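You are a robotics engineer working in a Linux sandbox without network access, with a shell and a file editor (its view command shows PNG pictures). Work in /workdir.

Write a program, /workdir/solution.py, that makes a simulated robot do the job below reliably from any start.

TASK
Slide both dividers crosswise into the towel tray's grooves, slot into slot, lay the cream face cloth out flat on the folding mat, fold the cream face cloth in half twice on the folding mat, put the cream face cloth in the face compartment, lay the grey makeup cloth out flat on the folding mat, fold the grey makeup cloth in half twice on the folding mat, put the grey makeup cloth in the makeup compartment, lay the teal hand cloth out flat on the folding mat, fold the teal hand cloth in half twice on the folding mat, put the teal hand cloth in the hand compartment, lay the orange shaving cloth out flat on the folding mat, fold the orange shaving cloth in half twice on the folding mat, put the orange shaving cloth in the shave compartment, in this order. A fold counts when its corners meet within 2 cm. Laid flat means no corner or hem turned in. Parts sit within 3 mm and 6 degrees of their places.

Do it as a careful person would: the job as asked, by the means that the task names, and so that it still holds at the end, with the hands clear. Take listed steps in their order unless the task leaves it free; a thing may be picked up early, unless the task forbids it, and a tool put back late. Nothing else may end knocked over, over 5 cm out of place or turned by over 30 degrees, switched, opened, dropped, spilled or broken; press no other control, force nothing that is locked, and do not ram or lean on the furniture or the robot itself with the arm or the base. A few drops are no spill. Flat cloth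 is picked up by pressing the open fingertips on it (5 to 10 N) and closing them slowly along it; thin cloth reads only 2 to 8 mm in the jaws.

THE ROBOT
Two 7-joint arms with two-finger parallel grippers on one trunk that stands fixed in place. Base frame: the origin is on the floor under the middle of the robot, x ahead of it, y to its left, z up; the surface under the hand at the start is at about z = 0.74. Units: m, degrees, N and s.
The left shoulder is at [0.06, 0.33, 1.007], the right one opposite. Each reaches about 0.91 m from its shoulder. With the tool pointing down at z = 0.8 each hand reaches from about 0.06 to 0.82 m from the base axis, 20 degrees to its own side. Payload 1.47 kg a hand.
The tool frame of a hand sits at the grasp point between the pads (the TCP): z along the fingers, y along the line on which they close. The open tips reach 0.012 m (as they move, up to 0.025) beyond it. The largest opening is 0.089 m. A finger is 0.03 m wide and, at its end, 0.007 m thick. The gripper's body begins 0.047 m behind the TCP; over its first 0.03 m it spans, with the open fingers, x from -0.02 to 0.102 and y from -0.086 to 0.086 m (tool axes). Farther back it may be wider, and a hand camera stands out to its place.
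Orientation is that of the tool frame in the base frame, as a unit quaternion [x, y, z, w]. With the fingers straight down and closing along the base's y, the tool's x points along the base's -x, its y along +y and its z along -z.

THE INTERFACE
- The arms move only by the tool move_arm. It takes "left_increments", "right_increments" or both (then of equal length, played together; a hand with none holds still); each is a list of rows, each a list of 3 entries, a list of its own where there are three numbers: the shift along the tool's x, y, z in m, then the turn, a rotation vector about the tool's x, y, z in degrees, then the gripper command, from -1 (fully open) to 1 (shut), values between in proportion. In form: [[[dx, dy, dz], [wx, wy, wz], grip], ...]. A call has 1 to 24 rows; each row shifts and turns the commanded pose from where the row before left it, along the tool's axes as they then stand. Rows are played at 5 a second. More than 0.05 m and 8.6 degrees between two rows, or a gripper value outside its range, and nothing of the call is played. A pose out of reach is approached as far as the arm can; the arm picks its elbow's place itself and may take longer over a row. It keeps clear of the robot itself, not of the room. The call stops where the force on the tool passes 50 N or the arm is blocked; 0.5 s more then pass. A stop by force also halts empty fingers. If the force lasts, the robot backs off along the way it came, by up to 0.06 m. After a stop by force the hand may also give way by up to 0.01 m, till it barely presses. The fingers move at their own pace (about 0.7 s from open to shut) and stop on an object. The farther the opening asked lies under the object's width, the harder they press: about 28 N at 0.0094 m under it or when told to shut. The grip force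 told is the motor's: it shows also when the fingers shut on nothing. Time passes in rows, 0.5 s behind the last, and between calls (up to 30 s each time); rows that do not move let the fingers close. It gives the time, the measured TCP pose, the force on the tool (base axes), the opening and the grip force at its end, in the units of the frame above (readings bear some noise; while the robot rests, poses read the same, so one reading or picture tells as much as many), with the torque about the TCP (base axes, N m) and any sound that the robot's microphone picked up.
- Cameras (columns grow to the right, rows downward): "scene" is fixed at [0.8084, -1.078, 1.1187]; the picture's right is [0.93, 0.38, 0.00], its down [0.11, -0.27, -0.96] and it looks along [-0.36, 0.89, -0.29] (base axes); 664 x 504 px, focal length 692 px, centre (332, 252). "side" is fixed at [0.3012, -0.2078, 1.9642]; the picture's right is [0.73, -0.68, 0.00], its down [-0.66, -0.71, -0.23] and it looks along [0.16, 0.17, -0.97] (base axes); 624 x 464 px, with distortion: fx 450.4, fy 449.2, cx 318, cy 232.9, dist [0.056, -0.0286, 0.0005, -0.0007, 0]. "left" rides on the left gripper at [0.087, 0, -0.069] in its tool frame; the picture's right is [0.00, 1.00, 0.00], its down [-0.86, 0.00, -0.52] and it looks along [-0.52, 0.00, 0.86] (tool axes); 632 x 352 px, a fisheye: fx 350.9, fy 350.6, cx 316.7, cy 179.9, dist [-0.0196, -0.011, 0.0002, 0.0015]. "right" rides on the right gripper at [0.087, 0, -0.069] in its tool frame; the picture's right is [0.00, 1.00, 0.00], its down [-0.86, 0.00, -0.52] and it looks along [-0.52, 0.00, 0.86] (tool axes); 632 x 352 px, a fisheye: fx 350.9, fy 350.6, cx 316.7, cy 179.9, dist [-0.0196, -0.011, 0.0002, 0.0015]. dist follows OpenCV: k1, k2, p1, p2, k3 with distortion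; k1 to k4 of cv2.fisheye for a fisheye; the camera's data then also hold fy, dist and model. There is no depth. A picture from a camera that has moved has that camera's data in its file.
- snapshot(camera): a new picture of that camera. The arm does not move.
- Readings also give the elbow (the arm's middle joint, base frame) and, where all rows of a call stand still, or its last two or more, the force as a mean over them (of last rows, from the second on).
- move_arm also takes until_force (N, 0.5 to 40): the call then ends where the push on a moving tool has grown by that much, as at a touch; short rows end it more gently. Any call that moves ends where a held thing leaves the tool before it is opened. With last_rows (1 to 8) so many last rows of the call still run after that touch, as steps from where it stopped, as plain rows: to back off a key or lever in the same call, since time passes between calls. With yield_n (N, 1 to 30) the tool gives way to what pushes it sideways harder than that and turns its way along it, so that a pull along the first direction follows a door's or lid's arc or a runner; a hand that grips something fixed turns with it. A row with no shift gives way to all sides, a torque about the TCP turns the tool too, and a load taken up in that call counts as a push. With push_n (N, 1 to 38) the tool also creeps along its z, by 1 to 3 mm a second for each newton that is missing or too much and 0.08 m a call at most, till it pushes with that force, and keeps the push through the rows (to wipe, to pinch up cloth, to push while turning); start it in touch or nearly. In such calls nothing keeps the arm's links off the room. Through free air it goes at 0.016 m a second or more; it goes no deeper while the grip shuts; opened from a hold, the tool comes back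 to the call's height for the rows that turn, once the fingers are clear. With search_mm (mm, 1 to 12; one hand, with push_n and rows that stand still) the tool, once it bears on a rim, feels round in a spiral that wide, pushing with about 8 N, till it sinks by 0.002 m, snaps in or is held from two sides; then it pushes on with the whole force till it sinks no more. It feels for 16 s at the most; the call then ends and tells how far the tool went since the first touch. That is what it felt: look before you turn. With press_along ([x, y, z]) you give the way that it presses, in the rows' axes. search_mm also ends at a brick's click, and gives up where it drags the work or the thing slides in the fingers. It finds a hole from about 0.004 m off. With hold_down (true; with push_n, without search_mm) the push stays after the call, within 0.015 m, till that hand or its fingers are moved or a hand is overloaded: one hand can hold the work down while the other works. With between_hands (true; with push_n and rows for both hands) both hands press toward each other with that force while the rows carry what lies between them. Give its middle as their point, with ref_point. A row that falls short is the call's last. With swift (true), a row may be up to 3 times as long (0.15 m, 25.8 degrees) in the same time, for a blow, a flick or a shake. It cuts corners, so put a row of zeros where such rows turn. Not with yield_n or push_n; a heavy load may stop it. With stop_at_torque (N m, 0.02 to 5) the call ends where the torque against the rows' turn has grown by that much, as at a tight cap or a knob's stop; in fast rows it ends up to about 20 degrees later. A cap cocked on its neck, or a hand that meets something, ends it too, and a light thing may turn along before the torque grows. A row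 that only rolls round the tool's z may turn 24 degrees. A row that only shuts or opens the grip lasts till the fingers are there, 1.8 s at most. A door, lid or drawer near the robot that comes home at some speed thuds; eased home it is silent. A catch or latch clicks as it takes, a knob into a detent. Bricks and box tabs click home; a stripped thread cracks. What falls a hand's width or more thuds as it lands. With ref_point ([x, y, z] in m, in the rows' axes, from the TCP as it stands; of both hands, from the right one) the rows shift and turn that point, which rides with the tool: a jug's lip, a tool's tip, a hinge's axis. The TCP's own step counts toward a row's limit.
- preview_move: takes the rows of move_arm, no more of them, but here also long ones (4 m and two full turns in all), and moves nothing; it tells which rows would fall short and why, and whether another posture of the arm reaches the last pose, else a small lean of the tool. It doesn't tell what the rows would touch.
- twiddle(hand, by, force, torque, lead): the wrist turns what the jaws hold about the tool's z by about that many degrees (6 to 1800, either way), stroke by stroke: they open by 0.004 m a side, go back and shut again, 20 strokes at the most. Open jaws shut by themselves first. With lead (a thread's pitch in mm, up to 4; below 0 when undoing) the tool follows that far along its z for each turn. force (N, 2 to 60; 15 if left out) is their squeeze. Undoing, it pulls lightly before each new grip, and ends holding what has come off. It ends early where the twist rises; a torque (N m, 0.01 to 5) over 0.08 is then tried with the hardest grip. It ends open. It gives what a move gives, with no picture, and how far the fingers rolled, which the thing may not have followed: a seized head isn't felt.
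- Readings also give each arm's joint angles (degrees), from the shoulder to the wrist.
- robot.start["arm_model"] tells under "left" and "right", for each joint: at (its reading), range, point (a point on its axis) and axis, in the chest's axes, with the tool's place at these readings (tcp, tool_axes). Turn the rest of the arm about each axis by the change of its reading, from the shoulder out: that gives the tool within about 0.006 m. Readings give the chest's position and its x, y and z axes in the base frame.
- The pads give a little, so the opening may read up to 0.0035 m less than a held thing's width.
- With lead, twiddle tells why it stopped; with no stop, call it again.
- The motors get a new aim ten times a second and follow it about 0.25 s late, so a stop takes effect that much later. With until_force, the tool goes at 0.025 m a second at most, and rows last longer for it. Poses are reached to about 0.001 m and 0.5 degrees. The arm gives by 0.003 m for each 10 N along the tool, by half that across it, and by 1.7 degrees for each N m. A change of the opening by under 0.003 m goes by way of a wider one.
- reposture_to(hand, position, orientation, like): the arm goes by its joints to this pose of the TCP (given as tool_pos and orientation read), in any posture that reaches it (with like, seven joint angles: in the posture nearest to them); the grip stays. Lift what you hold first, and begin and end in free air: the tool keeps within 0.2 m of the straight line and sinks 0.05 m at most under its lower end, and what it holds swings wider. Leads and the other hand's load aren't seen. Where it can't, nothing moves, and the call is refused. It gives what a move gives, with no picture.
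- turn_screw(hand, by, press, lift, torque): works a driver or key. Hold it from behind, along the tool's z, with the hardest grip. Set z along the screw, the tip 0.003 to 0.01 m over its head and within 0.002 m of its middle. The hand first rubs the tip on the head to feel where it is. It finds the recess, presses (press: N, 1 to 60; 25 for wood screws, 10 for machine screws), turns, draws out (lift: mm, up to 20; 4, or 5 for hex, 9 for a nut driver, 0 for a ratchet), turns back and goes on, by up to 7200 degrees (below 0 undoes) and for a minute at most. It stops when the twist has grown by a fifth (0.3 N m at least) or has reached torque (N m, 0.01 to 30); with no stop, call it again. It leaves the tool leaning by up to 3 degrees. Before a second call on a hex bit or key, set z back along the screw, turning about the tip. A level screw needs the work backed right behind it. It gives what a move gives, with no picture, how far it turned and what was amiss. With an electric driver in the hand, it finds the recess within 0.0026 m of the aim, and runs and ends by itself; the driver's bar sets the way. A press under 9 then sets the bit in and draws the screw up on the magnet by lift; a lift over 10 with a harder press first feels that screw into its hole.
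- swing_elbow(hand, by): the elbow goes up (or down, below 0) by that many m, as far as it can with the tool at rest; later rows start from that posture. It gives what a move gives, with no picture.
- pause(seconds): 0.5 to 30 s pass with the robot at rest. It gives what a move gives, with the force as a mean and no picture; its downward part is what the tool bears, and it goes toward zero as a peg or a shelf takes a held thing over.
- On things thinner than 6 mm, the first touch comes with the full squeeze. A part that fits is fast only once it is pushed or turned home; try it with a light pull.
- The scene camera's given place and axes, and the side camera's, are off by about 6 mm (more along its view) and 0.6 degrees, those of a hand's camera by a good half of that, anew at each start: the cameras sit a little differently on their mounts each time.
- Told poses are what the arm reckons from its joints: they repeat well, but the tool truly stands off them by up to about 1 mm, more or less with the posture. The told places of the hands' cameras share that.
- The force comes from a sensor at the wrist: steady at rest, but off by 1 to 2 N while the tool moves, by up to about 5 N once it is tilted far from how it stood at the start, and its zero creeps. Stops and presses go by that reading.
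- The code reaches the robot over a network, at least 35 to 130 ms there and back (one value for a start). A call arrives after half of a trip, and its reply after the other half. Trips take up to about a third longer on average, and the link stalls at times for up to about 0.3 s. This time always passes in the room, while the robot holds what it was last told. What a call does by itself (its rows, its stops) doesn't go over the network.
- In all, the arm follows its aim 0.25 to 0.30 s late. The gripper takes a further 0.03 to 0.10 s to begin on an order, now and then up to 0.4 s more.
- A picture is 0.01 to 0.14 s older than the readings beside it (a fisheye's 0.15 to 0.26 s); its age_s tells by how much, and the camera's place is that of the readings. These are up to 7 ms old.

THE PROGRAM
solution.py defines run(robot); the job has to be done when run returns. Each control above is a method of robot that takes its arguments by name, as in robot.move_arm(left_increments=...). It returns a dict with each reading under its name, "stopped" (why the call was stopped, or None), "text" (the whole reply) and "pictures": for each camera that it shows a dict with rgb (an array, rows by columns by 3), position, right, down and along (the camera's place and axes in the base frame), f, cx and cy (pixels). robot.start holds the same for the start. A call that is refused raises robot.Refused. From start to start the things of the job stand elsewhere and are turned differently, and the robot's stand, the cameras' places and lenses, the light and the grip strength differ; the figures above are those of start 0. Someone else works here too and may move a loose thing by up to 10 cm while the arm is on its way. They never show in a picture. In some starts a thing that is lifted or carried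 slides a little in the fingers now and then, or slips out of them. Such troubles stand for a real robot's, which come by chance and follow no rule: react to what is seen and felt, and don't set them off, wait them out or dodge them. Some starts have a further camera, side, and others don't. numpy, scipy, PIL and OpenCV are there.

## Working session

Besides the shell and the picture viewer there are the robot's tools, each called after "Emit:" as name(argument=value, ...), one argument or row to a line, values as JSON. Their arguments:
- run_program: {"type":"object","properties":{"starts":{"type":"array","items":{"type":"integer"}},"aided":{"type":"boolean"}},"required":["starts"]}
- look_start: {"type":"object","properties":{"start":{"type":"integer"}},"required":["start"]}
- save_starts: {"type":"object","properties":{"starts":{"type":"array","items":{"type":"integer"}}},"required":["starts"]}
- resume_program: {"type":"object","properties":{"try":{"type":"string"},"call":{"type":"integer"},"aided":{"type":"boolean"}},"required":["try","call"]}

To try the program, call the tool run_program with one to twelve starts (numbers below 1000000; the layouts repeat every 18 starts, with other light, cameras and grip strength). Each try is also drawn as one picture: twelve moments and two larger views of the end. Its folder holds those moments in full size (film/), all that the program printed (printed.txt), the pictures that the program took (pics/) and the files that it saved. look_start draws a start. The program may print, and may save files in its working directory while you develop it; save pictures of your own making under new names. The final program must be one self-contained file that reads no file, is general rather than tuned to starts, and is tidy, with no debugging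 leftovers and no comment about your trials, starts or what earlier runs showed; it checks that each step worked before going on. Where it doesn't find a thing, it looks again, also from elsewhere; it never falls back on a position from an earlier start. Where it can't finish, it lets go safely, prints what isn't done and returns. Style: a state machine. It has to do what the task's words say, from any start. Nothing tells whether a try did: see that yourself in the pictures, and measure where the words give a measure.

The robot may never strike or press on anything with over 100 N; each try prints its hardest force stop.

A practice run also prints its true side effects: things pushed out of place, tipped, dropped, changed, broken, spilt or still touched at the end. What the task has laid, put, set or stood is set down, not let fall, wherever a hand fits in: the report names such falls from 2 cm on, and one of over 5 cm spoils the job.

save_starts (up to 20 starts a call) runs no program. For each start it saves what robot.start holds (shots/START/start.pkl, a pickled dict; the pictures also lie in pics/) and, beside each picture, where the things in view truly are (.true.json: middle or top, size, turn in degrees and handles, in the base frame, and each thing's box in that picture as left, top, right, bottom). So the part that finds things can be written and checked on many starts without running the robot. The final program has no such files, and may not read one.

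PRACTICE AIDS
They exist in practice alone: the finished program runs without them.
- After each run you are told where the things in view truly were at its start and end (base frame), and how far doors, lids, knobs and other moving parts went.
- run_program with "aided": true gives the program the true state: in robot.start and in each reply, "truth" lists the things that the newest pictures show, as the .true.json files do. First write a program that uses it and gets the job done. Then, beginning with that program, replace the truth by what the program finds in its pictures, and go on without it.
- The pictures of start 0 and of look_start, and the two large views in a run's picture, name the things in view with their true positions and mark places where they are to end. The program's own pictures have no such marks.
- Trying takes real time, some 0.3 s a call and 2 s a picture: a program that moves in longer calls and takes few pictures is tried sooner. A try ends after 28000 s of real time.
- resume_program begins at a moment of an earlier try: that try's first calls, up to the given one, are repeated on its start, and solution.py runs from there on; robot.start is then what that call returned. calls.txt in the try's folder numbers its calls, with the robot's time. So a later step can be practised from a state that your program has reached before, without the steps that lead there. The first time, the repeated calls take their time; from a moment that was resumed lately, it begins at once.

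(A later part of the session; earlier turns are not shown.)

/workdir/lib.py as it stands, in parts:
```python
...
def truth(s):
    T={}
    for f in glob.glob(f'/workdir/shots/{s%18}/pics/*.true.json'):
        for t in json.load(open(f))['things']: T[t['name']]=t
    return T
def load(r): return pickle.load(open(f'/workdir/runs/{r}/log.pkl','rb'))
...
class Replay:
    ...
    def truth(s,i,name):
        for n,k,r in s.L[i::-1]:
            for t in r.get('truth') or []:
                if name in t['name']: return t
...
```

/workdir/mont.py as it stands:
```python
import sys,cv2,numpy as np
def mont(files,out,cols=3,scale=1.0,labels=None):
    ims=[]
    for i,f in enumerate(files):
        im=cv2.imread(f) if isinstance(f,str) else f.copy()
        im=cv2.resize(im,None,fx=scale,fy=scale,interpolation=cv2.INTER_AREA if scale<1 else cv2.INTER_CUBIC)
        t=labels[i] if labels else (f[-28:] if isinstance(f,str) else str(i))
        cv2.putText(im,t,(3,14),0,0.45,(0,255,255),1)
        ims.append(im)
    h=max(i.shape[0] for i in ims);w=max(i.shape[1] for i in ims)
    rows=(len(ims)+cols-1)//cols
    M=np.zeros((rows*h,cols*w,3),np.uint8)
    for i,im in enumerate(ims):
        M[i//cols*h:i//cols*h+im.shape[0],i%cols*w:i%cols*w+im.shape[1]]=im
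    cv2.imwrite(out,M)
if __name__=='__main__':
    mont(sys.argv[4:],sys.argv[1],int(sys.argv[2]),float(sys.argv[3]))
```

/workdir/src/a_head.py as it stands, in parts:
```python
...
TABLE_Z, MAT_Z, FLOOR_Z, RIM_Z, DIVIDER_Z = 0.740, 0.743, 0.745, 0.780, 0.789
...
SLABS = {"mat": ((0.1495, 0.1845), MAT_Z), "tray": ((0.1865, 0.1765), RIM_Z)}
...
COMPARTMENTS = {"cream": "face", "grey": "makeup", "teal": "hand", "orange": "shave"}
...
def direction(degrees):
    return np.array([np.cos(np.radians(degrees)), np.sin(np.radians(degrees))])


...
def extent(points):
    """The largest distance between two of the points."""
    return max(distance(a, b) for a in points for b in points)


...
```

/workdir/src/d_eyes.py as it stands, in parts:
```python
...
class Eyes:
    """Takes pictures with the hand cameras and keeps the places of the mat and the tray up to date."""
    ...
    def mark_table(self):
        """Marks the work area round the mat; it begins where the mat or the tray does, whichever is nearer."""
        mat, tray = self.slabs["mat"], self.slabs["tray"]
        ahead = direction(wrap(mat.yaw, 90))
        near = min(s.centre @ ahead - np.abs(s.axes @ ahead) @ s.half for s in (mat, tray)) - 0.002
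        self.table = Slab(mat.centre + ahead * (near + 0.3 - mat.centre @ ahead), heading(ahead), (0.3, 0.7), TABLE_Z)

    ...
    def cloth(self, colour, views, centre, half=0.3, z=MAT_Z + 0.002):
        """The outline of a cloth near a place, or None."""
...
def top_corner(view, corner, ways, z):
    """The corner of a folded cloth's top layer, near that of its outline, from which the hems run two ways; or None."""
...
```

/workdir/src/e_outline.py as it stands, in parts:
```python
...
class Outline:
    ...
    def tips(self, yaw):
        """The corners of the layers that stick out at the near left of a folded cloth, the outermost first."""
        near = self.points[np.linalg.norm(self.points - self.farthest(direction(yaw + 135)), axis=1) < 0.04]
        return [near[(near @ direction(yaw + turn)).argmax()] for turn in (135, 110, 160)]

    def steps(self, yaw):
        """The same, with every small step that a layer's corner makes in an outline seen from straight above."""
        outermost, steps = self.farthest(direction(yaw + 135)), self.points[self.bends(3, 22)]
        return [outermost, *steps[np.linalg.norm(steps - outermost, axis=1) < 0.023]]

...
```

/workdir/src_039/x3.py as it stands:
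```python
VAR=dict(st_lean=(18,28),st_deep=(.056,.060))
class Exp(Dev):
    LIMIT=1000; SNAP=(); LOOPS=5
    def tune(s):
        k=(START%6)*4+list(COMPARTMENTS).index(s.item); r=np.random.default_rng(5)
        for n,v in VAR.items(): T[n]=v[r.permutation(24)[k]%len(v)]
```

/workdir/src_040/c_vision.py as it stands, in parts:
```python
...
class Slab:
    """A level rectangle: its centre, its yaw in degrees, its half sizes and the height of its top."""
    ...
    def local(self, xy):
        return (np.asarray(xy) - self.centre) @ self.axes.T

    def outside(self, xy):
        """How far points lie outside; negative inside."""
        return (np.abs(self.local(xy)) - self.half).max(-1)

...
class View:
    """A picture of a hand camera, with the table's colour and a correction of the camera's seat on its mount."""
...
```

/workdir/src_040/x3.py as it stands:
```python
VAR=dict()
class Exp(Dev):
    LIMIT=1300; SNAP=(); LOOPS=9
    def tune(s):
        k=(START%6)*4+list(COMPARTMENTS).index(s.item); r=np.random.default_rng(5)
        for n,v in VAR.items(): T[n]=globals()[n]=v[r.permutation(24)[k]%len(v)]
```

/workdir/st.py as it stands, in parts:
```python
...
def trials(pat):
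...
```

```bash
cd /workdir; cat > t49.py <<'E'
from lib import *
D=[d for d in pickle.load(open('cache3.pkl','rb')) if d['w'][0]>.0122]; X=[];Y=[];G=[]
for d in D:
    F=Slab(d['top'],d['yaw'],(0,0),0); f={}
    for v in (0,1):
        L=F.local(d['pts'][v])*1e3
        f[f'farL{v}']=L[(L[:,1]>-45),0].max(); f[f'farR{v}']=L[(L[:,1]<-80),0].max()
        f[f'spN{v}']=L[(L[:,0]<25),1].min()
    f['nearR']=L[(L[:,1]<-90),0].min(); f['leftF']=L[(L[:,0]>90),1].max()
    seen=F.local(d['tips']); T=seen*1e3; f['ty']=T[:,1].max(); f['tx']=T[:,0].min()
    covered = (seen[:, 0].min(), -0.002), (0, seen[:, 1].max()); G.append(extent([(0, 0), *seen, *covered])*1e3)
    P=np.array(d['packet'][0])*1e3
    f['m1x'],f['m1y']=-P[1]; f['m2x'],f['m2y']=P[0]-P[1]; f['mty']=(P[2:,1]).max()-P[1,1]; f['mtx']=P[2:,0].min()-P[1,0]
    f['w']=d['w'][0]*1e3
    X.append(f); Y.append(np.r_[(F.local(d['c'][:,:2])*1e3).ravel(),extent(d['c'][:,:2])*1e3])
K=list(X[0]); X=np.array([[f[k] for k in K] for f in X]);Y=np.array(Y);G=np.array(G)
ok=G<19.5
if __name__=='__main__':
  print(len(D),ok.sum(),(Y[ok,-1]>=20).sum(),np.sort(Y[ok,-1])[-14:].round(1))
  for th in (19.5,18.5,17.5,16.5,15.5): print(th,(G<th).mean().round(2),np.sort(Y[G<th,-1])[-8:].round(1))
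  for j,n in ((0,'L1x'),(1,'L1y')):
    y=Y[ok,j]; cols=[]; print(n,y.mean().round(1),y.std().round(2))
    for it in range(4):
        def fit(c):
            A=np.c_[X[ok][:,c],np.ones(ok.sum())]; w=np.linalg.lstsq(A,y)[0]; return (y-A@w).std(),w
        b=min((c for c in range(len(K)) if c not in cols),key=lambda c:fit(cols+[c])[0]); cols.append(b); s,w=fit(cols); print('  ',[K[c] for c in cols],w.round(2),round(s,2))
  print(K)
  for i in np.argsort(-Y[:,-1]*ok)[:14]: print(D[i]['name'],round(G[i]),Y[i].round().astype(int),X[i].round().astype(int))
E
python t49.py
```

```text
154 119 1 [17.5 17.7 17.7 17.7 17.9 17.9 18.  18.  18.4 18.4 18.7 18.9 19.3 23.1]
19.5 0.77 [18.  18.  18.4 18.4 18.7 18.9 19.3 23.1]
18.5 0.69 [17.9 18.  18.  18.4 18.7 18.9 19.3 23.1]
17.5 0.58 [17.1 17.5 17.7 17.9 17.9 18.  18.4 18.9]
16.5 0.41 [15.8 16.2 16.3 17.1 17.7 17.9 18.  18.4]
15.5 0.25 [14.3 14.3 15.3 15.6 15.6 15.7 17.9 18. ]
L1x -1.7 5.9
   ['tx'] [1.12 0.71] 3.15
   ['tx', 'ty'] [ 1.03  0.46 -5.37] 3.04
   ['tx', 'ty', 'w'] [ 1.04  0.51 -0.51  2.29] 2.98
   ['tx', 'ty', 'w', 'spN1'] [ 1.04  0.47 -0.53  0.11 17.76] 2.94
L1y 1.2 3.26
   ['ty'] [ 0.77 -8.58] 2.88
   ['ty', 'm1y'] [ 0.59  0.38 -7.77] 2.71
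   ['ty', 'm1y', 'm2x'] [ 0.6   0.35 -0.14 -7.29] 2.65
   ['ty', 'm1y', 'm2x', 'farL0'] [  0.48   0.34  -0.16   0.13 -22.07] 2.59
['farL0', 'farR0', 'spN0', 'farL1', 'farR1', 'spN1', 'nearR', 'leftF', 'ty', 'tx', 'm1x', 'm1y', 'm2x', 'm2y', 'mty', 'mtx', 'w']
4379or349 18 [ 4 -9  5  8  2 14  0 -1 23] [ 132  123 -130  139  127 -137   -8    6   14    0    8    1    6    8   10    0   17]
4381cr156 18 [-4 -4 -4  5  3 14  0 -2 19] [ 122  117 -129  140  126 -134  -11    6   15   -2    8    2    5   11    9    0   16]
3837gr203 17 [-9 -2 -6 14  1 14  1  1 19] [ 127  120 -132  138  125 -135   -9    7   13   -8    1    4    1   12   11    2   13]
4060cr211 18 [20  3  9 14  3  9  2 -1 19] [ 136  126 -126  140  135 -129   -3    7   15    1    7    4    6   14   15    0   15]
4382gr365 16 [-10  -3  -6  10   2  11   1   0  18] [ 121  119 -132  139  127 -134  -10    4    9  -10    6    4    5   12    6    0   16]
4379cr144 19 [ 8  1 11 13 11 12 -1 -1 18] [ 129  129 -127  145  138 -131    1    9   14    1    7   -2    7    6    9    2   18]
4379gr209 11 [-4 -8 -1  1 -3 10  0  0 18] [ 124  118 -134  136  123 -138   -8    5    9   -2    1   -9    8    2    5  -10   17]
4173or407 18 [ 5  8  2 18  3 15  2  0 18] [ 137  130 -131  140  128 -129   -4   10   16    1    8    8    4   18   14    0   17]
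4374cr123 17 [-6 -3 -6  5  2 13 -1 -2 18] [ 120  115 -129  138  125 -135  -13    3   13   -4    6    1    5    9    8   -1   16]
4170cr128 14 [-7 -7 -5  9  1  9  1 -1 18] [ 122  120 -129  138  127 -134   -8    4   11   -6    6   10    5   18   15    0   20]
4377gr196 19 [ 8  4  6 16  2 11  1 -1 18] [ 132  124 -129  139  129 -131   -5    9   17    1   12    6    6   14   16    0   15]
4067gr227 16 [ 3 -3  8 14  1 13 -1  0 18] [ 132  130 -132  138  136 -133    2   13   14    2    7    3   12   12   13    2   15]
4058te298 19 [-12   0  -8  12   1  12   2   0  18] [ 131  120 -126  135  123 -133  -15    4   11  -13    7    6    8   16   16    0   16]
4382te624 17 [ 6  2  6 15  3  9  2 -2 17] [ 133  125 -124  141  128 -130   -6    4   15    2    6    8    0   14   14   -4   16]
```

```bash
cd /workdir; cat > t50.py <<'E'
from t49 import *
k=[i for i in np.argsort(Y[:,3]-Y[:,5]) if ok[i]]
sel=k[:6]+k[-6:]
mont([D[i]['ims'][1] for i in sel],'v/a.png',4,1.15,[D[i]['name']+str(Y[i,[1,3,5]].round().astype(int)) for i in sel])
print(np.percentile((Y[:,3]-Y[:,5])[ok],[5,25,50,75,95]))
E
python t50.py
```

```text
[-6.197 -1.989  1.     2.997  6.012]
```

View /workdir/v/a.png

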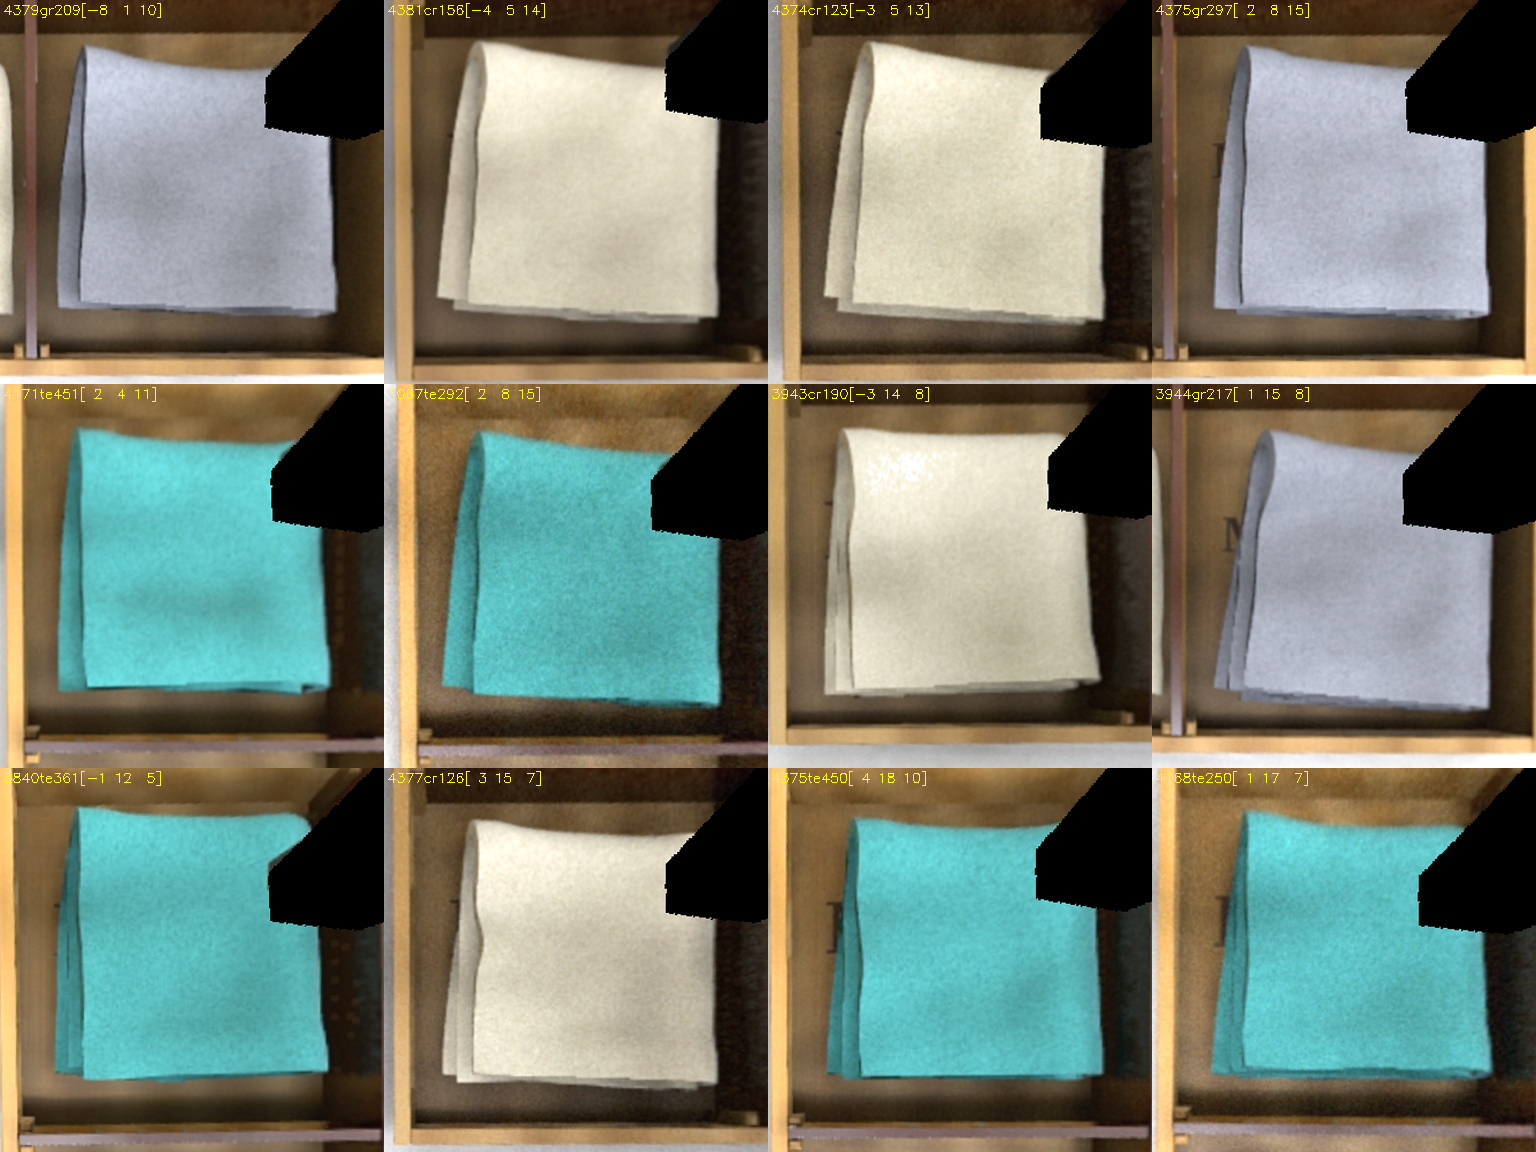

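```bash
cd /workdir; cat > t51.py <<'E'
from st import *
C=[]
for pat in ('039','040','041','043'):
  for t in trials(pat):
    S=t['S']
    if 'tray' in S: c=S['tray']['c'][[1,0,3,2]]; C.append(c[:,:2]-c[3,:2])
C=np.array(C); print(len(C),C.mean(0).round(1).tolist(),C.std(0).round(1).tolist())
print('L3-L1',np.sort(C[:,2,1]-C[:,0,1])[-10:].round(),'L1x',np.sort(C[:,0,0])[-8:].round())
rng=np.random.default_rng(0); F=C.reshape(len(C),-1); N=60000
B=(F[rng.integers(len(C),size=N)]+.5*rng.multivariate_normal(np.zeros(8),np.cov(F.T),N)).reshape(N,4,2); E=rng.normal(0,1,(N,1,2))
def ext(P): return np.linalg.norm(P[:,:,None]-P[:,None],axis=-1).max((1,2))
def sim(sx,sy,lead,cov,far):
    P=B.copy(); P[:,:2]+=(sx,sy); P[:,1,1]+=lead; P[:,2,1]-=lead
    vis=np.ones((N,4),bool)
    for i in range(4):
        for j in range(4):
            if i!=j: vis[:,i]&=~((P[:,j,0]<P[:,i,0]+1.5)&(P[:,j,1]>P[:,i,1]+0))
    M=np.where(vis[...,None],P+E,0); M[:,3]=0; z=np.zeros(N)
    pts=[np.c_[M[...,0].min(1),z+cov],np.c_[z,M[...,1].max(1)]]
    if far: pts+=[np.c_[far*np.maximum(0,np.maximum(P[:,:2,0].mean(1),P[:,2:,0].mean(1))+rng.normal(0,2.5,N)-2),z]]
    g=ext(np.concatenate([M,np.stack(pts,1)],1)); ok=g<19.5
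    return f'{sx} {sy} {lead} {cov} {far}: accept {ok.mean():.2f} fail {100*(ext(P)[ok]>=20).mean():.2f}%'
for a in [(0,0,0,-2,0),(0,0,0,-2,1),(0,0,0,-2,1.5),(0,1,0,-2,1.5),(0,2,0,-2,1.5),(0,3,0,-2,1.5),(0,0,0,-3,1.5),(0,0,0,-4,1.5),(0,1,0,-3,1.5),(0,0,1,-2,1.5),(0,0,2,-2,1.5),(0,2,-1,-2,1.5),(0,1,1,-2,1.5),(1,1,1,-2,1.5),(-1,1,1,-2,1.5),(-2,1,1,-2,0),(0,1,1,-2,0)]: print(sim(*a))
E
python t51.py
```

```text
135 [[-1.8, 1.9], [0.3, 12.8], [0.5, 12.3], [0.0, 0.0]] [[6.5, 4.3], [5.1, 4.1], [3.6, 2.8], [0.0, 0.0]]
L3-L1 [16. 16. 17. 18. 18. 18. 19. 20. 21. 23.] L1x [ 8.  9. 10. 12. 13. 16. 18. 21.]
0 0 0 -2 0: accept 0.61 fail 1.64%
0 0 0 -2 1: accept 0.61 fail 1.57%
0 0 0 -2 1.5: accept 0.61 fail 1.48%
0 1 0 -2 1.5: accept 0.55 fail 1.31%
0 2 0 -2 1.5: accept 0.48 fail 1.15%
0 3 0 -2 1.5: accept 0.41 fail 1.00%
0 0 0 -3 1.5: accept 0.51 fail 1.36%
0 0 0 -4 1.5: accept 0.40 fail 1.24%
0 1 0 -3 1.5: accept 0.45 fail 1.24%
0 0 1 -2 1.5: accept 0.57 fail 1.57%
0 0 2 -2 1.5: accept 0.51 fail 1.88%
0 2 -1 -2 1.5: accept 0.51 fail 1.00%
0 1 1 -2 1.5: accept 0.50 fail 1.45%
1 1 1 -2 1.5: accept 0.51 fail 1.42%
-1 1 1 -2 1.5: accept 0.48 fail 1.45%
-2 1 1 -2 0: accept 0.46 fail 1.56%
0 1 1 -2 0: accept 0.51 fail 1.51%
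```

```bash
cd /workdir; cat > t52.py <<'E'
from st import *
R=[]
for pat in ('039','040','041','043'):
  for t in trials(pat):
    S=t['S']; o=[1,0,3,2]
    if 'tray' in S and 'f2' in S:
        c=S['tray']['c'][o]; m=S['f2']['c'][o]; sc=[S[k]['a'] for k in S if k.startswith('scoop')]
        R.append((t['item'],c[:3,:2]-c[3,:2],m[:3,:2]-m[3,:2],sc[-1][0]*1e3,len(sc),m[0,:2],c[:,2],S['tray']['top']*1e3,S['f2']['top']*1e3,t['run'][1:3]+t['run'][-2:]))
it=np.array([r[0] for r in R]); C=np.array([r[1] for r in R]).reshape(-1,6); M=np.array([r[2] for r in R]).reshape(-1,6)
for k in COMPARTMENTS: s=it==k; print(k,s.sum(),'tray',C[s].mean(0).round(1),C[s].std(0).round(1),'mat',M[s].mean(0).round(1),M[s].std(0).round(1))
X=np.c_[M,[r[3] for r in R],[r[4] for r in R],[r[5] for r in R],[r[8] for r in R],np.isin(it,['cream','grey'])]; K='m1x m1y m2x m2y m3x m3y w n px py h near'.split()
for j,n in enumerate('L1x L1y L2x L2y L3x L3y'.split()):
    y=C[:,j]; cols=[]
    for _ in range(4):
        def fit(c):
            A=np.c_[X[:,c],np.ones(len(X))]; w=np.linalg.lstsq(A,y)[0]; return (y-A@w).std(),w
        cols.append(min((c for c in range(len(K)) if c not in cols),key=lambda c:fit(cols+[c])[0]))
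    s,w=fit(cols); print(n,y.std().round(1),[K[c] for c in cols],w.round(2),round(s,1))
print(np.corrcoef((C-M).T).round(2))
for i in np.argsort(C[:,1]-C[:,5])[:10]: print(R[i][9],it[i][:2],C[i].round(),X[i].round())
E
python t52.py
```

```text
cream 34 tray [-2.8  0.6 -0.3 11.4  1.1 11.9] [6.9 4.  6.1 3.4 3.7 2.6] mat [ 3.1  2.7  3.6 11.1 -2.7  7.2] [3.6 2.2 3.1 2.6 3.2 2.5]
grey 31 tray [-2.1  0.8 -0.2 11.8  0.3 11.8] [6.2 3.9 4.8 4.2 3.6 2.8] mat [ 3.5  3.5  3.2 12.  -3.7  7.9] [3.9 3.  2.7 2.9 3.9 2.8]
teal 37 tray [-1.2  3.   0.5 13.6  0.4 12.4] [6.9 3.9 5.4 4.3 4.5 3.1] mat [ 3.6  3.9  2.4 12.1 -3.8  7.6] [3.2 2.2 3.4 2.2 3.8 3. ]
orange 33 tray [-1.1  2.9  1.1 14.1  0.4 13.1] [5.8 4.6 3.3 3.6 1.7 2.6] mat [ 5.5  4.5  3.5 12.4 -3.1  8.6] [3.4 2.5 2.7 2.2 2.3 2.4]
L1x 6.5 ['m1x', 'm2y', 'w', 'px'] [  0.84   0.52  -1.24  -0.35 -34.84] 5.3
L1y 4.3 ['m1y', 'h', 'px', 'm1x'] [  0.72  -0.23  -0.28   0.27 -29.36] 3.2
L2x 5.1 ['m3x', 'm2y', 'w', 'm2x'] [ 0.44  0.52 -0.87  0.29  8.71] 4.3
L2y 4.1 ['m2y', 'near', 'm1x', 'px'] [  1.1   -1.12   0.22  -0.2  -25.79] 2.3
L3x 3.6 ['m3x', 'm2x', 'm3y', 'w'] [ 0.88 -0.26  0.23  0.31 -2.51] 2.2
L3y 2.8 ['m3y', 'py', 'm1x', 'w'] [ 0.83 -0.06  0.06  0.2  10.15] 1.5
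[[1.   0.64 0.85 0.51 0.26 0.15]
 [0.64 1.   0.63 0.73 0.12 0.35]
 [0.85 0.63 1.   0.64 0.3  0.13]
 [0.51 0.73 0.64 1.   0.13 0.44]
 [0.26 0.12 0.3  0.13 1.   0.42]
 [0.15 0.35 0.13 0.44 0.42 1.  ]]
4379 or [ 4. -8.  5.  9.  2. 15.] [   5.    5.    4.   10.   -3.   12.   17.    3. -126.  128.   43.    0.]
4385 cr [-22. -12. -18.   0. -12.   9.] [  -7.   -4.   -5.    3.  -14.    6.   16.    3. -125.  136.   33.    1.]
4381 or [-13.  -6. -10.   5.   3.  14.] [   2.    3.    3.   10.   -2.   11.   17.    3. -127.  130.   36.    0.]
4053 gr [-11.  -4.  -8.   6.   3.  15.] [   4.    0.    4.    8.   -3.    9.   17.    3. -125.  132.   41.    1.]
4379 gr [-4. -8. -1.  1. -3. 10.] [   0.   -8.    4.    3.   -8.    4.   17.    3. -124.  144.   33.    1.]
4381 cr [-4. -2. -4.  7.  3. 16.] [   6.    2.    2.    7.   -3.   10.   16.    3. -125.  131.   41.    1.]
4172 gr [-13.  -6. -10.   7.   1.  12.] [   4.    7.    5.   13.   -1.    9.   16.    3. -126.  120.   37.    1.]
4169 cr [-12.  -4.  -8.   8.   4.  13.] [   5.    0.    5.   10.   -1.    8.   16.    3. -121.  131.   43.    1.]
4170 cr [-8. -6. -6. 10.  0. 10.] [   3.    5.    2.   13.   -4.    5.   20.    3. -128.  130.   41.    1.]
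4384 te [-11.  -2.  -7.   8.   1.  14.] [   8.    7.    6.   11.   -1.   10.   16.    3. -126.  132.   34.    0.]
```

```bash
cd /workdir; cat runs/049_start4017/pics/313_right.json; cat > t53.py <<'E'
from lib import *
import sys
from PIL import Image
def pic(f):
    j=json.load(open(f)); j={k:np.array(v) if isinstance(v,list) else v for k,v in j.items()}; j['rgb']=np.array(Image.open(f[:-5]+'.png').convert('RGB')); return j
def closeups(run):
    fs=sorted(glob.glob(run+'/pics/*_right.json'))[1:]; c=pic(fs[0])['rgb'].reshape(-1,3); white=np.median(c[c.min(1)>=np.percentile(c.min(1),80)],0)
    T=truth(int(run.split('start')[1])); E=Eyes(None,None); m=np.array(T['folding mat']['top'][:2])
    E.slabs={'mat':Slab(m,0,*SLABS['mat']),'tray':Slab(m+(.065,-.39),0,*SLABS['tray'])}; E.mark_table()
    for f in fs:
        p=json.load(open(f))['position']
        if abs(p[2]-.985)<.004 and E.slabs['tray'].outside(np.array(p[:2]))<.02:
            l=E.slabs['tray'].local(p[:2]); col=[['grey','cream'],['orange','teal']][int(l[0]>-.08)][int(l[1]>.08)]
            yield f[-14:-11],col,E,View(pic(f),white,np.zeros(6)),np.array(p[:2])+(.0106,-.0106)
if __name__=='__main__':
  for run in sorted(sum([glob.glob(f'runs/{a}*') for a in sys.argv[1:]],[])):
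    o=[]
    for n,col,E,v,corner in closeups(run):
        near=E.cloth(col,[v],corner,.18,FLOOR_Z+.012); tips=near.steps(0); top=top_corner(v,tips[0],(direction(0),direction(-90)),FLOOR_Z+.022)
        if top is None: o.append(f'{col[:2]}{n}:none'); continue
        L=(near.points-top)*1e3; seen=np.array(tips)-top
        o.append(f"{col[:2]}{n}:{extent([(0,0),*seen,(seen[:,0].min(),-.002),(0,seen[:,1].max())])*1e3:.0f}({seen[:,0].min()*1e3:.0f},{seen[:,1].max()*1e3:.0f}) {L[L[:,1]>-45,0].max():.0f}")
    print(run[-4:],' | '.join(o))
E
python t53.py 042 049
```

```text
{"position": [0.4481, -0.2434, 0.9833], "right": [1.0, 0.005, -0.0047], "down": [0.0062, -0.9538, 0.3003], "along": [-0.003, -0.3003, -0.9538], "f": 350.9, "cx": 316.7, "cy": 179.9, "fy": 350.6, "dist": [-0.0196, -0.011, 0.0002, 0.0015], "model": "fisheye", "age_s": 0.252}4002 cr149:13(-3,11) 140 | gr215:17(-4,12) 142 | te306:17(-3,11) 141 | or373:14(-10,8) 142
4003 cr154:11(1,9) 136 | gr222:16(-8,12) 128 | te306:17(2,13) 145 | te383:16(-5,14) 132 | or459:17(3,15) 137
4004 cr150:13(-2,11) 137 | gr219:14(-0,12) 136 | te282:17(3,15) 138 | or370:17(-0,14) 136
4005 cr268:12(-5,7) 139 | gr334:15(-5,12) 139 | te415:16(-3,13) 136 | or602:19(-11,11) 139
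4006 cr160:18(-4,14) 136 | gr258:19(-8,12) 135 | te344:19(1,17) 137 | te437:14(0,12) 136 | or505:12(-4,9) 135
4007 cr146:18(-8,11) 139 | gr225:32(-22,9) 134 | gr290:14(0,10) 141 | te382:17(-4,13) 135 | or452:15(-4,12) 138
4008 cr161:15(0,11) 136 | gr238:19(-3,16) 137 | te307:17(-9,11) 135 | or427:22(-8,15) 139 | or572:18(1,16) 137
4009 cr228:21(-8,17) 135 | cr356:14(1,12) 140 | gr491:17(-5,14) 135 | te574:12(-3,10) 135 | or672:17(0,15) 138
4010 cr161:15(-5,11) 139 | gr233:12(-2,10) 140 | te299:18(-1,15) 138 | or368:22(1,18) 145 | or573:20(-9,15) 138 | or641:23(-2,19) 141 | or712:19(3,16) 139
4011 cr159:14(-4,8) 137 | gr220:23(-12,16) 136 | gr317:16(-0,13) 139 | te385:16(0,13) 135 | or453:25(-9,13) 138 | or547:14(2,12) 135
4012 cr160:20(-9,13) 141 | cr274:17(-8,13) 138 | gr348:14(-1,12) 140 | te435:18(1,16) 142 | or504:15(-4,12) 139
4013 cr199:17(-10,10) 138 | gr267:18(-11,8) 136 | te337:14(2,12) 139 | or407:15(-8,10) 138
4014 cr162:16(-9,10) 143 | gr286:26(10,21) 147 | gr355:15(1,13) 142 | te420:14(-2,11) 142 | or501:22(-10,17) 132 | or566:17(-9,11) 142 | or684:15(0,13) 142
4015 cr147:13(2,11) 135 | gr217:21(-10,12) 134 | gr292:13(-1,11) 135 | te361:14(-2,11) 134 | or495:22(0,18) 142 | or580:20(3,17) 136 | or637:15(-6,11) 135
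4016 cr162:11(-2,9) 132 | gr231:16(-5,12) 134 | te357:17(-10,12) 136 | or432:17(-6,8) 132
4017 cr161:14(1,11) 136 | gr235:15(1,13) 136 | te313:11(-1,9) 142 | or394:14(2,12) 135
4018 cr215:14(-2,12) 135 | gr290:15(3,12) 138 | te359:13(-5,9) 138 | or430:16(1,13) 137
4019 cr163:18(5,15) 143 | gr240:15(1,13) 141 | te355:17(-0,15) 140 | or424:19(1,17) 142
```

```bash
cd /workdir; cat src/b_motion.py; cat src/x3.py; python - <<'E'
from lib import *
for s in range(18): print(s,truth(s)['folding mat']['top'][:2],end='; ')
E
```

```text
# ---------------------------------------------------------------- motion

def pose(xy, z, az, width, lean=(0.0, 0.0)):
    """A hand's state: fingertip place, azimuth of its camera side, lean of the fingers (degrees toward x, y), opening."""
    return np.array([xy[0], xy[1], z, az, lean[0], lean[1], width], float)


def changed(p, xy=None, z=None, az=None, width=None, lean=None):
    return pose(p[:2] if xy is None else xy, p[2] if z is None else z, p[3] if az is None else az,
                p[6] if width is None else width, p[4:6] if lean is None else lean)


def shifted(p, xy=(0.0, 0.0), z=0.0, **others):
    return changed(p, xy=p[:2] + xy, z=p[2] + z, **others)


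def backed(p, by):
    """The pose drawn back along its fingers."""
    return p - np.r_[rotation_of(p).apply([0, 0, by]), 0, 0, 0, 0]


def rotation_of(p):
    return Rotation.from_rotvec([p[5], -p[4], 0], degrees=True) * Rotation.from_euler("xz", [180, p[3]], degrees=True)


def tip_reach(width):
    """How far the fingertips stand beyond the TCP; they swing on links of 55 mm."""
    return np.sqrt(0.055 ** 2 - (width / 2 - 0.009) ** 2) - 0.030


def tcp_of(p):
    return p[:3] - rotation_of(p).apply([0, 0, tip_reach(p[6])])


def camera_pose(xy, z, az, lean=0.0):
    """The pose of the open hand that brings its camera to a place."""
    p = pose(xy, z, az, FULL_OPEN, lean * direction(az))
    return p - np.r_[rotation_of(p).apply(CAMERA_FROM_TIPS), 0, 0, 0, 0]


def grip_command(width):
    return float(np.clip(1 - 2 * width / FULL_OPEN, -1, 1))


class Arm:
    """Kinematics of one arm."""

    def __init__(self, start, hand):
        model = start["arm_model"][hand]
        axes, origin = np.array(start["chest axes"]).T, np.array(start["chest position"])
        self.at, self.range = np.array(model["at"]), np.array(model["range"])
        self.points = np.array(model["point"]) @ axes.T + origin
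        self.axes = np.array([unit(axes @ a) for a in model["axis"]])
        self.tcp = axes @ model["tcp"] + origin
        self.tool = Rotation.from_matrix(axes @ np.array(model["tool_axes"]).T).as_matrix()
        self.shoulder = self.points[0, :2]

    def forward(self, joints):
        turn, shift, points, axes = np.eye(3), np.zeros(3), [], []
        steps = Rotation.from_rotvec(self.axes * np.radians(joints - self.at)[:, None]).as_matrix()
        for point, axis, step in zip(self.points, self.axes, steps):
            points.append(turn @ point + shift)
            axes.append(turn @ axis)
            shift, turn = shift + turn @ (point - step @ point), turn @ step
        return turn @ self.tcp + shift, turn @ self.tool, np.array(points), np.array(axes)

    def posture(self, p, swing):
        """Joint angles that reach a pose with the elbow up, or swung aside by so many degrees of the first joint."""
        goal = rotation_of(p).as_matrix()
        rest = np.array([self.outward(p[:2]) * self.axes[0, 2] + swing, 10, -swing, 100, 0, 70, 0])
        joints = rest.copy()
        for i in range(60):
            tcp, tool, points, axes = self.forward(joints)
            error = np.r_[tcp_of(p) - tcp, 0.3 * Rotation.from_matrix(goal @ tool.T).as_rotvec()]
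            jac = np.vstack([np.cross(axes, tcp - points).T, 0.3 * axes.T])
            inverse = jac.T @ np.linalg.inv(jac @ jac.T + 1e-4 * np.eye(6))
            step = np.degrees(inverse @ error)
            if i < 45:
                step += (np.eye(7) - inverse @ jac) @ ((rest - joints) * [0.1, 0.02, 0.2, 0.02, 0.05, 0.05, 0.02])
            step *= min(1.0, 15 / (np.abs(step).max() + 1e-9))
            joints = np.clip(joints + step, self.range[:, 0] + 5, self.range[:, 1] - 5)
        return joints

    def outward(self, xy):
        return heading(np.asarray(xy) - self.shoulder)

    def azimuth(self, xy, az, period=360.0):
        """The azimuth equal to az (up to the period) that is nearest to the middle of the wrist's range."""
        return self.outward(xy) + wrap(az - self.outward(xy), period)

    def lean(self, xy, z=MAT_Z, wanted=(0.0, 0.0)):
        """The lean of the fingers, nearest to the wanted one, with which the arm reaches a place."""
        reach = np.asarray(xy) - self.shoulder
        leans = wanted + np.outer(np.arange(0, 70, 0.5), unit(reach))
        fingers = Rotation.from_rotvec(leans @ [[0, -1, 0], [1, 0, 0]], degrees=True).apply([0, 0, -1])
        stretch = np.linalg.norm(lifted(xy, z) - HAND_LENGTH * fingers - self.points[0], axis=1)
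        lean = leans[np.maximum(stretch, ARM_LENGTH - 0.06 * np.clip(z - MAT_Z, 0, 0.15)).argmin()]
        nearest = np.sqrt(max(FOLDED_LENGTH ** 2 - (z + HAND_LENGTH - self.points[0, 2]) ** 2, 0))
        too_near = np.degrees((nearest - np.linalg.norm(reach)) / HAND_LENGTH) + lean @ unit(reach)
        return lean - unit(reach) * max(too_near, 0)

    def reaching(self, p):
        return changed(p, lean=self.lean(p[:2], p[2], p[4:6]))

    def overhead(self, xy, z, az=None, lean=28.0):
        """A pose from which the camera looks down on a place."""
        az = self.outward(xy) if az is None else az
        place = xy - 0.04 * direction(az)
        limit = 0.69 + 0.25 * np.sin(np.radians(lean)) * (direction(az) @ unit(place - self.shoulder))
        place = self.shoulder + unit(place - self.shoulder) * np.clip(distance(place, self.shoulder), 0.22, limit)
        return pose(place, z, az, FULL_OPEN, lean * direction(az))


class Hands:
    """Moves both hands along straight legs between poses and keeps track of what was commanded."""

    def __init__(self, robot):
        self.robot, self.reading = robot, robot.start
        self.arms = {hand: Arm(robot.start, hand) for hand in HANDS}
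        self.at = {}
        for hand in HANDS:
            self.resync(hand, 0.0 if self.width(hand) < 0.015 else self.width(hand))

    def width(self, hand):
        return self.reading[hand + "_grip_width"]

    def force(self, hand):
        return np.array(self.reading[hand + "_force"])

    def torque(self, hand):
        return np.array(self.reading[hand + "_ft_torque"])

    def holds(self, hand):
        return self.at[hand][6] == 0 and 0.0008 < self.width(hand) < 0.026

    def position(self, hand):
        return self.reading[hand + "_tool_pos"] + self.rotation(hand).apply([0, 0, tip_reach(self.width(hand))])

    def rotation(self, hand):
        return Rotation.from_quat(self.reading[hand + "_orientation"])

    def measured(self, hand):
        place, turn = self.position(hand), self.rotation(hand)
        fingers = turn.apply([0, 0, 1])
        lean = unit(fingers[:2]) * np.degrees(np.arctan2(np.linalg.norm(fingers[:2]), -fingers[2]))
        upright = Rotation.from_rotvec([lean[1], -lean[0], 0], degrees=True).inv() * turn
        az = self.arms[hand].azimuth(place[:2], heading(upright.apply([1, 0, 0])))
        return pose(place, place[2], az, self.width(hand), lean)

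    def resync(self, hand, width):
        self.at[hand] = changed(self.measured(hand), width=width)

    def reposture(self, hand, goal, swing=0.0):
        with suppress(self.robot.Refused):
            self.reading = self.robot.reposture_to(
                hand=hand, position=tcp_of(goal).tolist(), orientation=rotation_of(goal).as_quat().tolist(),
                like=self.arms[hand].posture(goal, swing).tolist())
            self.at[hand] = changed(goal, width=self.at[hand][6])

    def travel(self, **goals):
        """Brings hands to their goals by way of the free air above the table; tells whether they got there."""
        goals = {hand: self.arms[hand].reaching(p) for hand, p in goals.items()}
        legs = [{hand: changed(p, z=max(p[2], CLEAR_Z)) for hand, p in goals.items()}]
        if min(self.at[hand][2] for hand in goals) < CLEAR_Z - 0.01:
            legs.insert(0, {hand: changed(self.at[hand], z=max(self.at[hand][2], CLEAR_Z)) for hand in goals})
        if any(self.holds(hand) for hand in goals):
            self.carry(*legs, goals, goals)
        else:
            self.move(*legs, dict(goals, step=0.04), goals, swift=True)
        for hand, goal in goals.items():
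            if not self.arrived(hand, goal) or (self.wound_up(hand) and not self.holds(hand)):
                self.move({hand: changed(self.at[hand], z=max(self.at[hand][2], CLEAR_Z + 0.06))})
                self.reposture(hand, self.arms[hand].reaching(changed(goal, z=max(goal[2], CLEAR_Z + 0.06))))
                self.move({hand: goal})
            self.resync(hand, goal[6])
        return all(self.arrived(hand, goal, slack=2) for hand, goal in goals.items())

    def wound_up(self, hand):
        """Whether the first joint, which the third can undo, has drifted far from the way that the arm points."""
        arm = self.arms[hand]
        return abs(self.reading[hand + "_joint angles"][0] * arm.axes[0, 2] - arm.outward(self.at[hand][:2])) > 60

    def arrived(self, hand, goal, slack=1):
        return (distance(self.reading[hand + "_tool_pos"], tcp_of(goal)) < 0.006 * slack
                and (self.rotation(hand) * rotation_of(goal).inv()).magnitude() < np.radians(4) * slack)

    def move(self, *legs, **options):
        """Each leg maps hands to poses; "step" is its pace in m a row and "rows" its least length.

        Returns whether the whole way was played."""
        used = [hand for hand in HANDS if any(hand in leg for leg in legs)]
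        pace, turn_pace = (0.07, 20.0) if options.get("swift") else (0.046, 8.2)
        track = {hand: [self.at[hand]] for hand in used}
        for leg in legs:
            spans = {hand: self.arms[hand].reaching(leg[hand]) - track[hand][-1] if hand in leg else np.zeros(7)
                     for hand in used}
            count = int(np.ceil(max([leg.get("rows", 1)] + [max(
                np.linalg.norm(s[:3]) / leg.get("step", pace),
                (np.linalg.norm(s[3:6]) + 0.3 * min(abs(s[3]), np.linalg.norm(s[4:6]))) / turn_pace)
                for s in spans.values()])))
            for hand in used:
                first = track[hand][-1]
                track[hand] += [first + spans[hand] * (k + 1) / count for k in range(count)]
        rows = [dict(zip(used, poses)) for poses in zip(*track.values())][1:]
        self.play({hand: track[hand][:25] for hand in used}, options)
        stop, short, done = self.reading["stopped"], self.fell_short(), 24
        if stop:
            if "left the tool" not in stop or any(self.at[hand][6] == 0 for hand in used):
                return False
            done = int(re.search(r"\d+", stop)[0]) - 1
        elif short:
            done = int(re.search(r"\d+", short)[0])
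            if any(distance(self.reading[hand + "_tool_pos"], tcp_of(p)) > 0.012 for hand, p in rows[done - 1].items()):
                return False
        return not rows[done:] or self.move(*rows[done:], **options)

    def fell_short(self):
        return next((text for key, text in self.reading.items() if "out of reach" in key), None)

    def carry(self, *legs, **options):
        if not self.move(*legs, **options):
            raise Interrupted

    def play(self, track, options):
        rows = {}
        for hand, poses in track.items():
            turns = [rotation_of(p) for p in poses]
            rows[hand + "_increments"] = [
                [ra.inv().apply(tcp_of(b) - tcp_of(a)).round(6).tolist(),
                 (ra.inv() * rb).as_rotvec(degrees=True).round(4).tolist(), grip_command(b[6])]
                for a, b, ra, rb in zip(poses, poses[1:], turns, turns[1:])]
        self.reading = self.robot.move_arm(**rows, **options)
        for hand, poses in track.items():
            self.at[hand] = poses[-1]
            if self.reading["stopped"] or self.fell_short():
                self.resync(hand, poses[-1][6])
            elif "push_n" in options:
                fingers = rotation_of(poses[-1]).apply([0, 0, 1])
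                crept = (self.position(hand) - poses[-1][:3] - 0.0003 * self.force(hand)) @ fingers
                self.at[hand] = poses[-1] + np.r_[crept * fingers, 0, 0, 0, 0]


VAR=dict()
class Exp(Dev):
    LIMIT=2000; SNAP=(); LOOPS=12
    def tune(s):
        k=(START%6)*4+list(COMPARTMENTS).index(s.item); r=np.random.default_rng(5)
        for n,v in VAR.items(): T[n]=globals()[n]=v[r.permutation(24)[k]%len(v)]
0 [0.415, 0.05]; 1 [0.365, 0.1]; 2 [0.415, 0.05]; 3 [0.365, 0.0]; 4 [0.365, 0.0]; 5 [0.415, 0.05]; 6 [0.415, 0.05]; 7 [0.415, 0.05]; 8 [0.465, 0.05]; 9 [0.415, 0.15]; 10 [0.415, -0.05]; 11 [0.365, 0.15]; 12 [0.415, 0.05]; 13 [0.415, 0.05]; 14 [0.415, 0.05]; 15 [0.465, 0.1]; 16 [0.415, 0.1]; 17 [0.365, 0.15]; 
```

```bash
cd /workdir; python - <<'E'
s=open('t51.py').read()
s=s.replace("    return f'{sx}","    Q=P[ok&(ext(P)>=20)]; d=np.linalg.norm(Q[:,:,None]-Q[:,None],axis=-1).reshape(len(Q),-1).argmax(1); print(Counter([f'{a//4+1}{a%4+1}' for a in d]).most_common(),np.percentile(ext(Q),[25,50,75]).round(1),(Q[:,0,0]>10).mean().round(2))\n    return f'{sx}").replace('.5*rng','.35*rng')
s=s[:s.index('for a in [(0,0,0,-2,0)')]+"for a in [(0,0,0,-2,0),(0,0,0,-2,1.5),(0,0,0,-2,2.5),(0,2,-1,-2,2),(0,2,0,-2,2),(0,1.5,-.5,-2,2),(0,3,-2,-2,2),(0,3,-1,-1,2),(0,3,0,-1,2),(0,4,-1,0,2),(0,4,-2,-1,2)]: print(sim(*a))\n"
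open('t51.py','w').write(s)
E
python t51.py
```

```text
135 [[-1.8, 1.9], [0.3, 12.8], [0.5, 12.3], [0.0, 0.0]] [[6.5, 4.3], [5.1, 4.1], [3.6, 2.8], [0.0, 0.0]]
L3-L1 [16. 16. 17. 18. 18. 18. 19. 20. 21. 23.] L1x [ 8.  9. 10. 12. 13. 16. 18. 21.]
[('13', 534), ('14', 25), ('12', 6), ('24', 3), ('34', 2)] [21.1 22.4 23.5] 0.06
0 0 0 -2 0: accept 0.66 fail 1.45%
[('13', 512), ('12', 6), ('34', 2), ('14', 2), ('24', 1)] [21.2 22.5 23.6] 0.01
0 0 0 -2 1.5: accept 0.65 fail 1.35%
[('13', 440), ('12', 5), ('34', 2), ('24', 1)] [21.1 22.4 23.6] 0.0
0 0 0 -2 2.5: accept 0.62 fail 1.21%
[('13', 315), ('24', 3), ('14', 1), ('34', 1)] [21.1 22.  22.9] 0.0
0 2 -1 -2 2: accept 0.54 fail 0.99%
[('13', 324), ('24', 4), ('12', 4), ('34', 2)] [20.5 21.3 22. ] 0.0
0 2 0 -2 2: accept 0.50 fail 1.12%
[('13', 360), ('14', 1), ('24', 1)] [21.1 22.  22.9] 0.0
0 1.5 -0.5 -2 2: accept 0.55 fail 1.09%
[('13', 220)] [21.2 21.9 22.8] 0.0
0 3 -2 -2 2: accept 0.49 fail 0.75%
[('13', 302), ('24', 24), ('34', 13), ('14', 1)] [20.5 21.2 21.9] 0.0
0 3 -1 -1 2: accept 0.57 fail 0.99%
[('13', 248), ('24', 39), ('34', 8), ('12', 4)] [20.3 20.6 21.3] 0.0
0 3 0 -1 2: accept 0.52 fail 0.95%
[('24', 266), ('13', 218), ('34', 46)] [20.2 20.5 20.9] 0.0
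0 4 -1 0 2: accept 0.59 fail 1.49%
[('13', 245), ('24', 25), ('34', 10), ('14', 1)] [20.4 21.2 22. ] 0.01
0 4 -2 -1 2: accept 0.53 fail 0.88%
```

```bash
cd /workdir; python - <<'E'
from st import *
for pat in ('030','031','032','033','034','035','036','038','039','040','041'):
    tr=trials(pat)
    if not tr: print(pat,'none'); continue
    keys=[k for k in tr[0]['T'] if len({str(t['T'].get(k)) for t in tr})>1]
    print(pat,len(tr),{k:sorted({t['T'][k] for t in tr}) for k in keys},{k:v for k,v in tr[0]['T'].items() if k.startswith('s')})
E
cat src/x2.py; grep -n "CHECK_QUARTER -> STOW" runs/043_start31{74,77,82}/trace.txt | cut -c1-120
```

```text
030 none
031 none
032 none
033 none
034 26 {'f1_deep': [0.024, 0.032], 'f2_deep': [0.031, 0.034], 'st_off': [0.05, 0.064], 'st_deep': [0.06, 0.068]} {'sp_w': 0.032, 'sp_in': 0.028, 'sm_back': 0.05, 'sm_h': 0.0045, 'st_off': 0.05, 'st_deep': 0.068, 'st_step': 0.0095, 'st_fwd': 0.002, 'st_turn': -3, 'st_z': 0.026}
035 7 {'f1_slack': [0, 0.003], 'f1_deep': [0.02, 0.023], 'st_deep': [0.058, 0.063]} {'sp_w': 0.032, 'sp_in': 0.028, 'sm_back': 0.05, 'sm_h': 0.0045, 'st_off': 0.056, 'st_deep': 0.058, 'st_step': 0.0095, 'st_turn': -3, 'st_z': 0.026}
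036 19 {'f1_slack': [0, 0.003], 'f1_deep': [0.02, 0.023], 'st_deep': [0.058, 0.063], 'lim2': [0, 0.03]} {'sp_w': 0.032, 'sp_in': 0.028, 'sm_back': 0.05, 'sm_h': 0.0045, 'st_off': 0.056, 'st_deep': 0.058, 'st_step': 0.0095, 'st_turn': -3, 'st_z': 0.026}
038 26 {'st_lean': [0, 22], 'st_deep': [0.054, 0.057]} {'sp_w': 0.032, 'sp_in': 0.028, 'sm_back': 0.05, 'sm_h': 0.0045, 'st_lean': 22, 'st_off': 0.06, 'st_deep': 0.057, 'st_step': 0.0095, 'st_turn': -3, 'st_z': 0.026}
039 28 {'st_lean': [18, 28], 'st_deep': [0.056, 0.06]} {'sp_w': 0.032, 'sp_in': 0.028, 'sm_back': 0.05, 'sm_h': 0.0045, 'st_lean': 28, 'st_off': 0.06, 'st_deep': 0.06, 'st_step': 0.0095, 'st_turn': -3, 'st_z': 0.026}
040 38 {} {}
041 43 {'STOW_DEPTH': [0.061, 0.065]} {}
class Exp(Dev):
    SNAP=('scoop','held','laid')
    def true(s):
        c=np.array(s.robot.truth('cream')['own_corners'])*1e3
        return str([(c[i]-c[3]).round().astype(int).tolist() for i in (2,1,0)])
    def run(s):
        restore(s,'018_start3010'); s.todo=['cream']; H=s.hands
        for kind,depth,lean in (('s',.055,0),('s',.055,25),('s',.055,25),('m',.062,0),('m',.062,0)):
            s.measure_on_mat(); s.rectangle(); s.note(kind,depth,lean)
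            fl,nl,nr,fr=s.corners; ahead=unit(fl+fr-nl-nr)
            edge,inw,az=((nr+fr)/2,left_of(ahead),heading(ahead)) if kind=='s' else (nl+.055*unit(nr-nl),ahead,heading(ahead)+90)
            s.scoop({'right':(edge,az)},inw,depth,.012); held=H.at['right']
            to=direction(90*round(heading(inw)/90)); az=90*round(az/90); place=s.mat.at(-.04,.03)-.02*to
            H.carry(*[dict(right=shifted(held,w*inw,z),step=.025) for w,z in ((.014,.036),(.06,.09),(.06,.17))],dict(right=pose(place+.135*to,MAT_Z+.17,az,0)))
            s.note('hang')
            H.carry(*[dict(right=pose(place+w*to,MAT_Z+z,az,0,lean*to),step=.02) for w,z in ((.135,.11),(.045,.05),(.01,.03),(0,.024))]); s.note('held')
            s.let_go(['right'],-to,.04 if kind=='s' else .055,0); s.note('laid')
runs/043_start3174/trace.txt:160:@109 t=220 cream CHECK_QUARTER -> STOW [[-131,131,20],[-132,141,15],[-126,139,9],[-123,
runs/043_start3174/trace.txt:264:@173 t=361 grey CHECK_QUARTER -> STOW [[-114,141,10],[-123,140,13],[-122,132,23],[-121,
runs/043_start3174/trace.txt:365:@234 t=490 teal CHECK_QUARTER -> STOW [[-133,138,16],[-127,139,10],[-125,132,3],[-132,1
runs/043_start3174/trace.txt:467:@296 t=620 orange CHECK_QUARTER -> STOW [[-131,126,24],[-133,136,15],[-126,137,9],[-125
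runs/043_start3177/trace.txt:170:@114 t=246 cream CHECK_QUARTER -> STOW [[-126,127,26],[-127,131,3],[-131,141,9],[-135,1
runs/043_start3177/trace.txt:282:@181 t=395 grey CHECK_QUARTER -> STOW [[-127,128,3],[-135,124,20],[-140,129,13],[-132,1
runs/043_start3177/trace.txt:493:@308 t=673 teal CHECK_QUARTER -> STOW [[-143,135,17],[-136,141,9],[-129,132,3],[-134,12
runs/043_start3177/trace.txt:599:@374 t=812 orange CHECK_QUARTER -> STOW [[-137,122,21],[-137,133,17],[-130,135,10],[-13
runs/043_start3182/trace.txt:180:@125 t=253 cream CHECK_QUARTER -> STOW [[-130,127,22],[-134,131,16],[-128,138,9],[-127,
runs/043_start3182/trace.txt:449:@287 t=617 cream CHECK_QUARTER -> STOW [[-134,136,15],[-129,143,9],[-128,133,4],[-129,1
runs/043_start3182/trace.txt:553:@351 t=758 grey CHECK_QUARTER -> STOW [[-130,126,25],[-134,134,16],[-128,137,10],[-127,
runs/043_start3182/trace.txt:688:@433 t=933 teal CHECK_QUARTER -> STOW [[-127,117,3],[-134,115,24],[-140,116,17],[-140,1
runs/043_start3182/trace.txt:878:@549 t=1186 teal CHECK_QUARTER -> STOW [[-139,113,22],[-144,121,15],[-138,127,10],[-137
runs/043_start3182/trace.txt:980:@610 t=1326 teal CHECK_QUARTER -> STOW [[-126,136,3],[-130,144,9],[-135,138,15],[-131,1
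runs/043_start3182/trace.txt:1081:@671 t=1452 orange CHECK_QUARTER -> STOW [[-130,130,3],[-137,138,10],[-138,135,15],[-1
```

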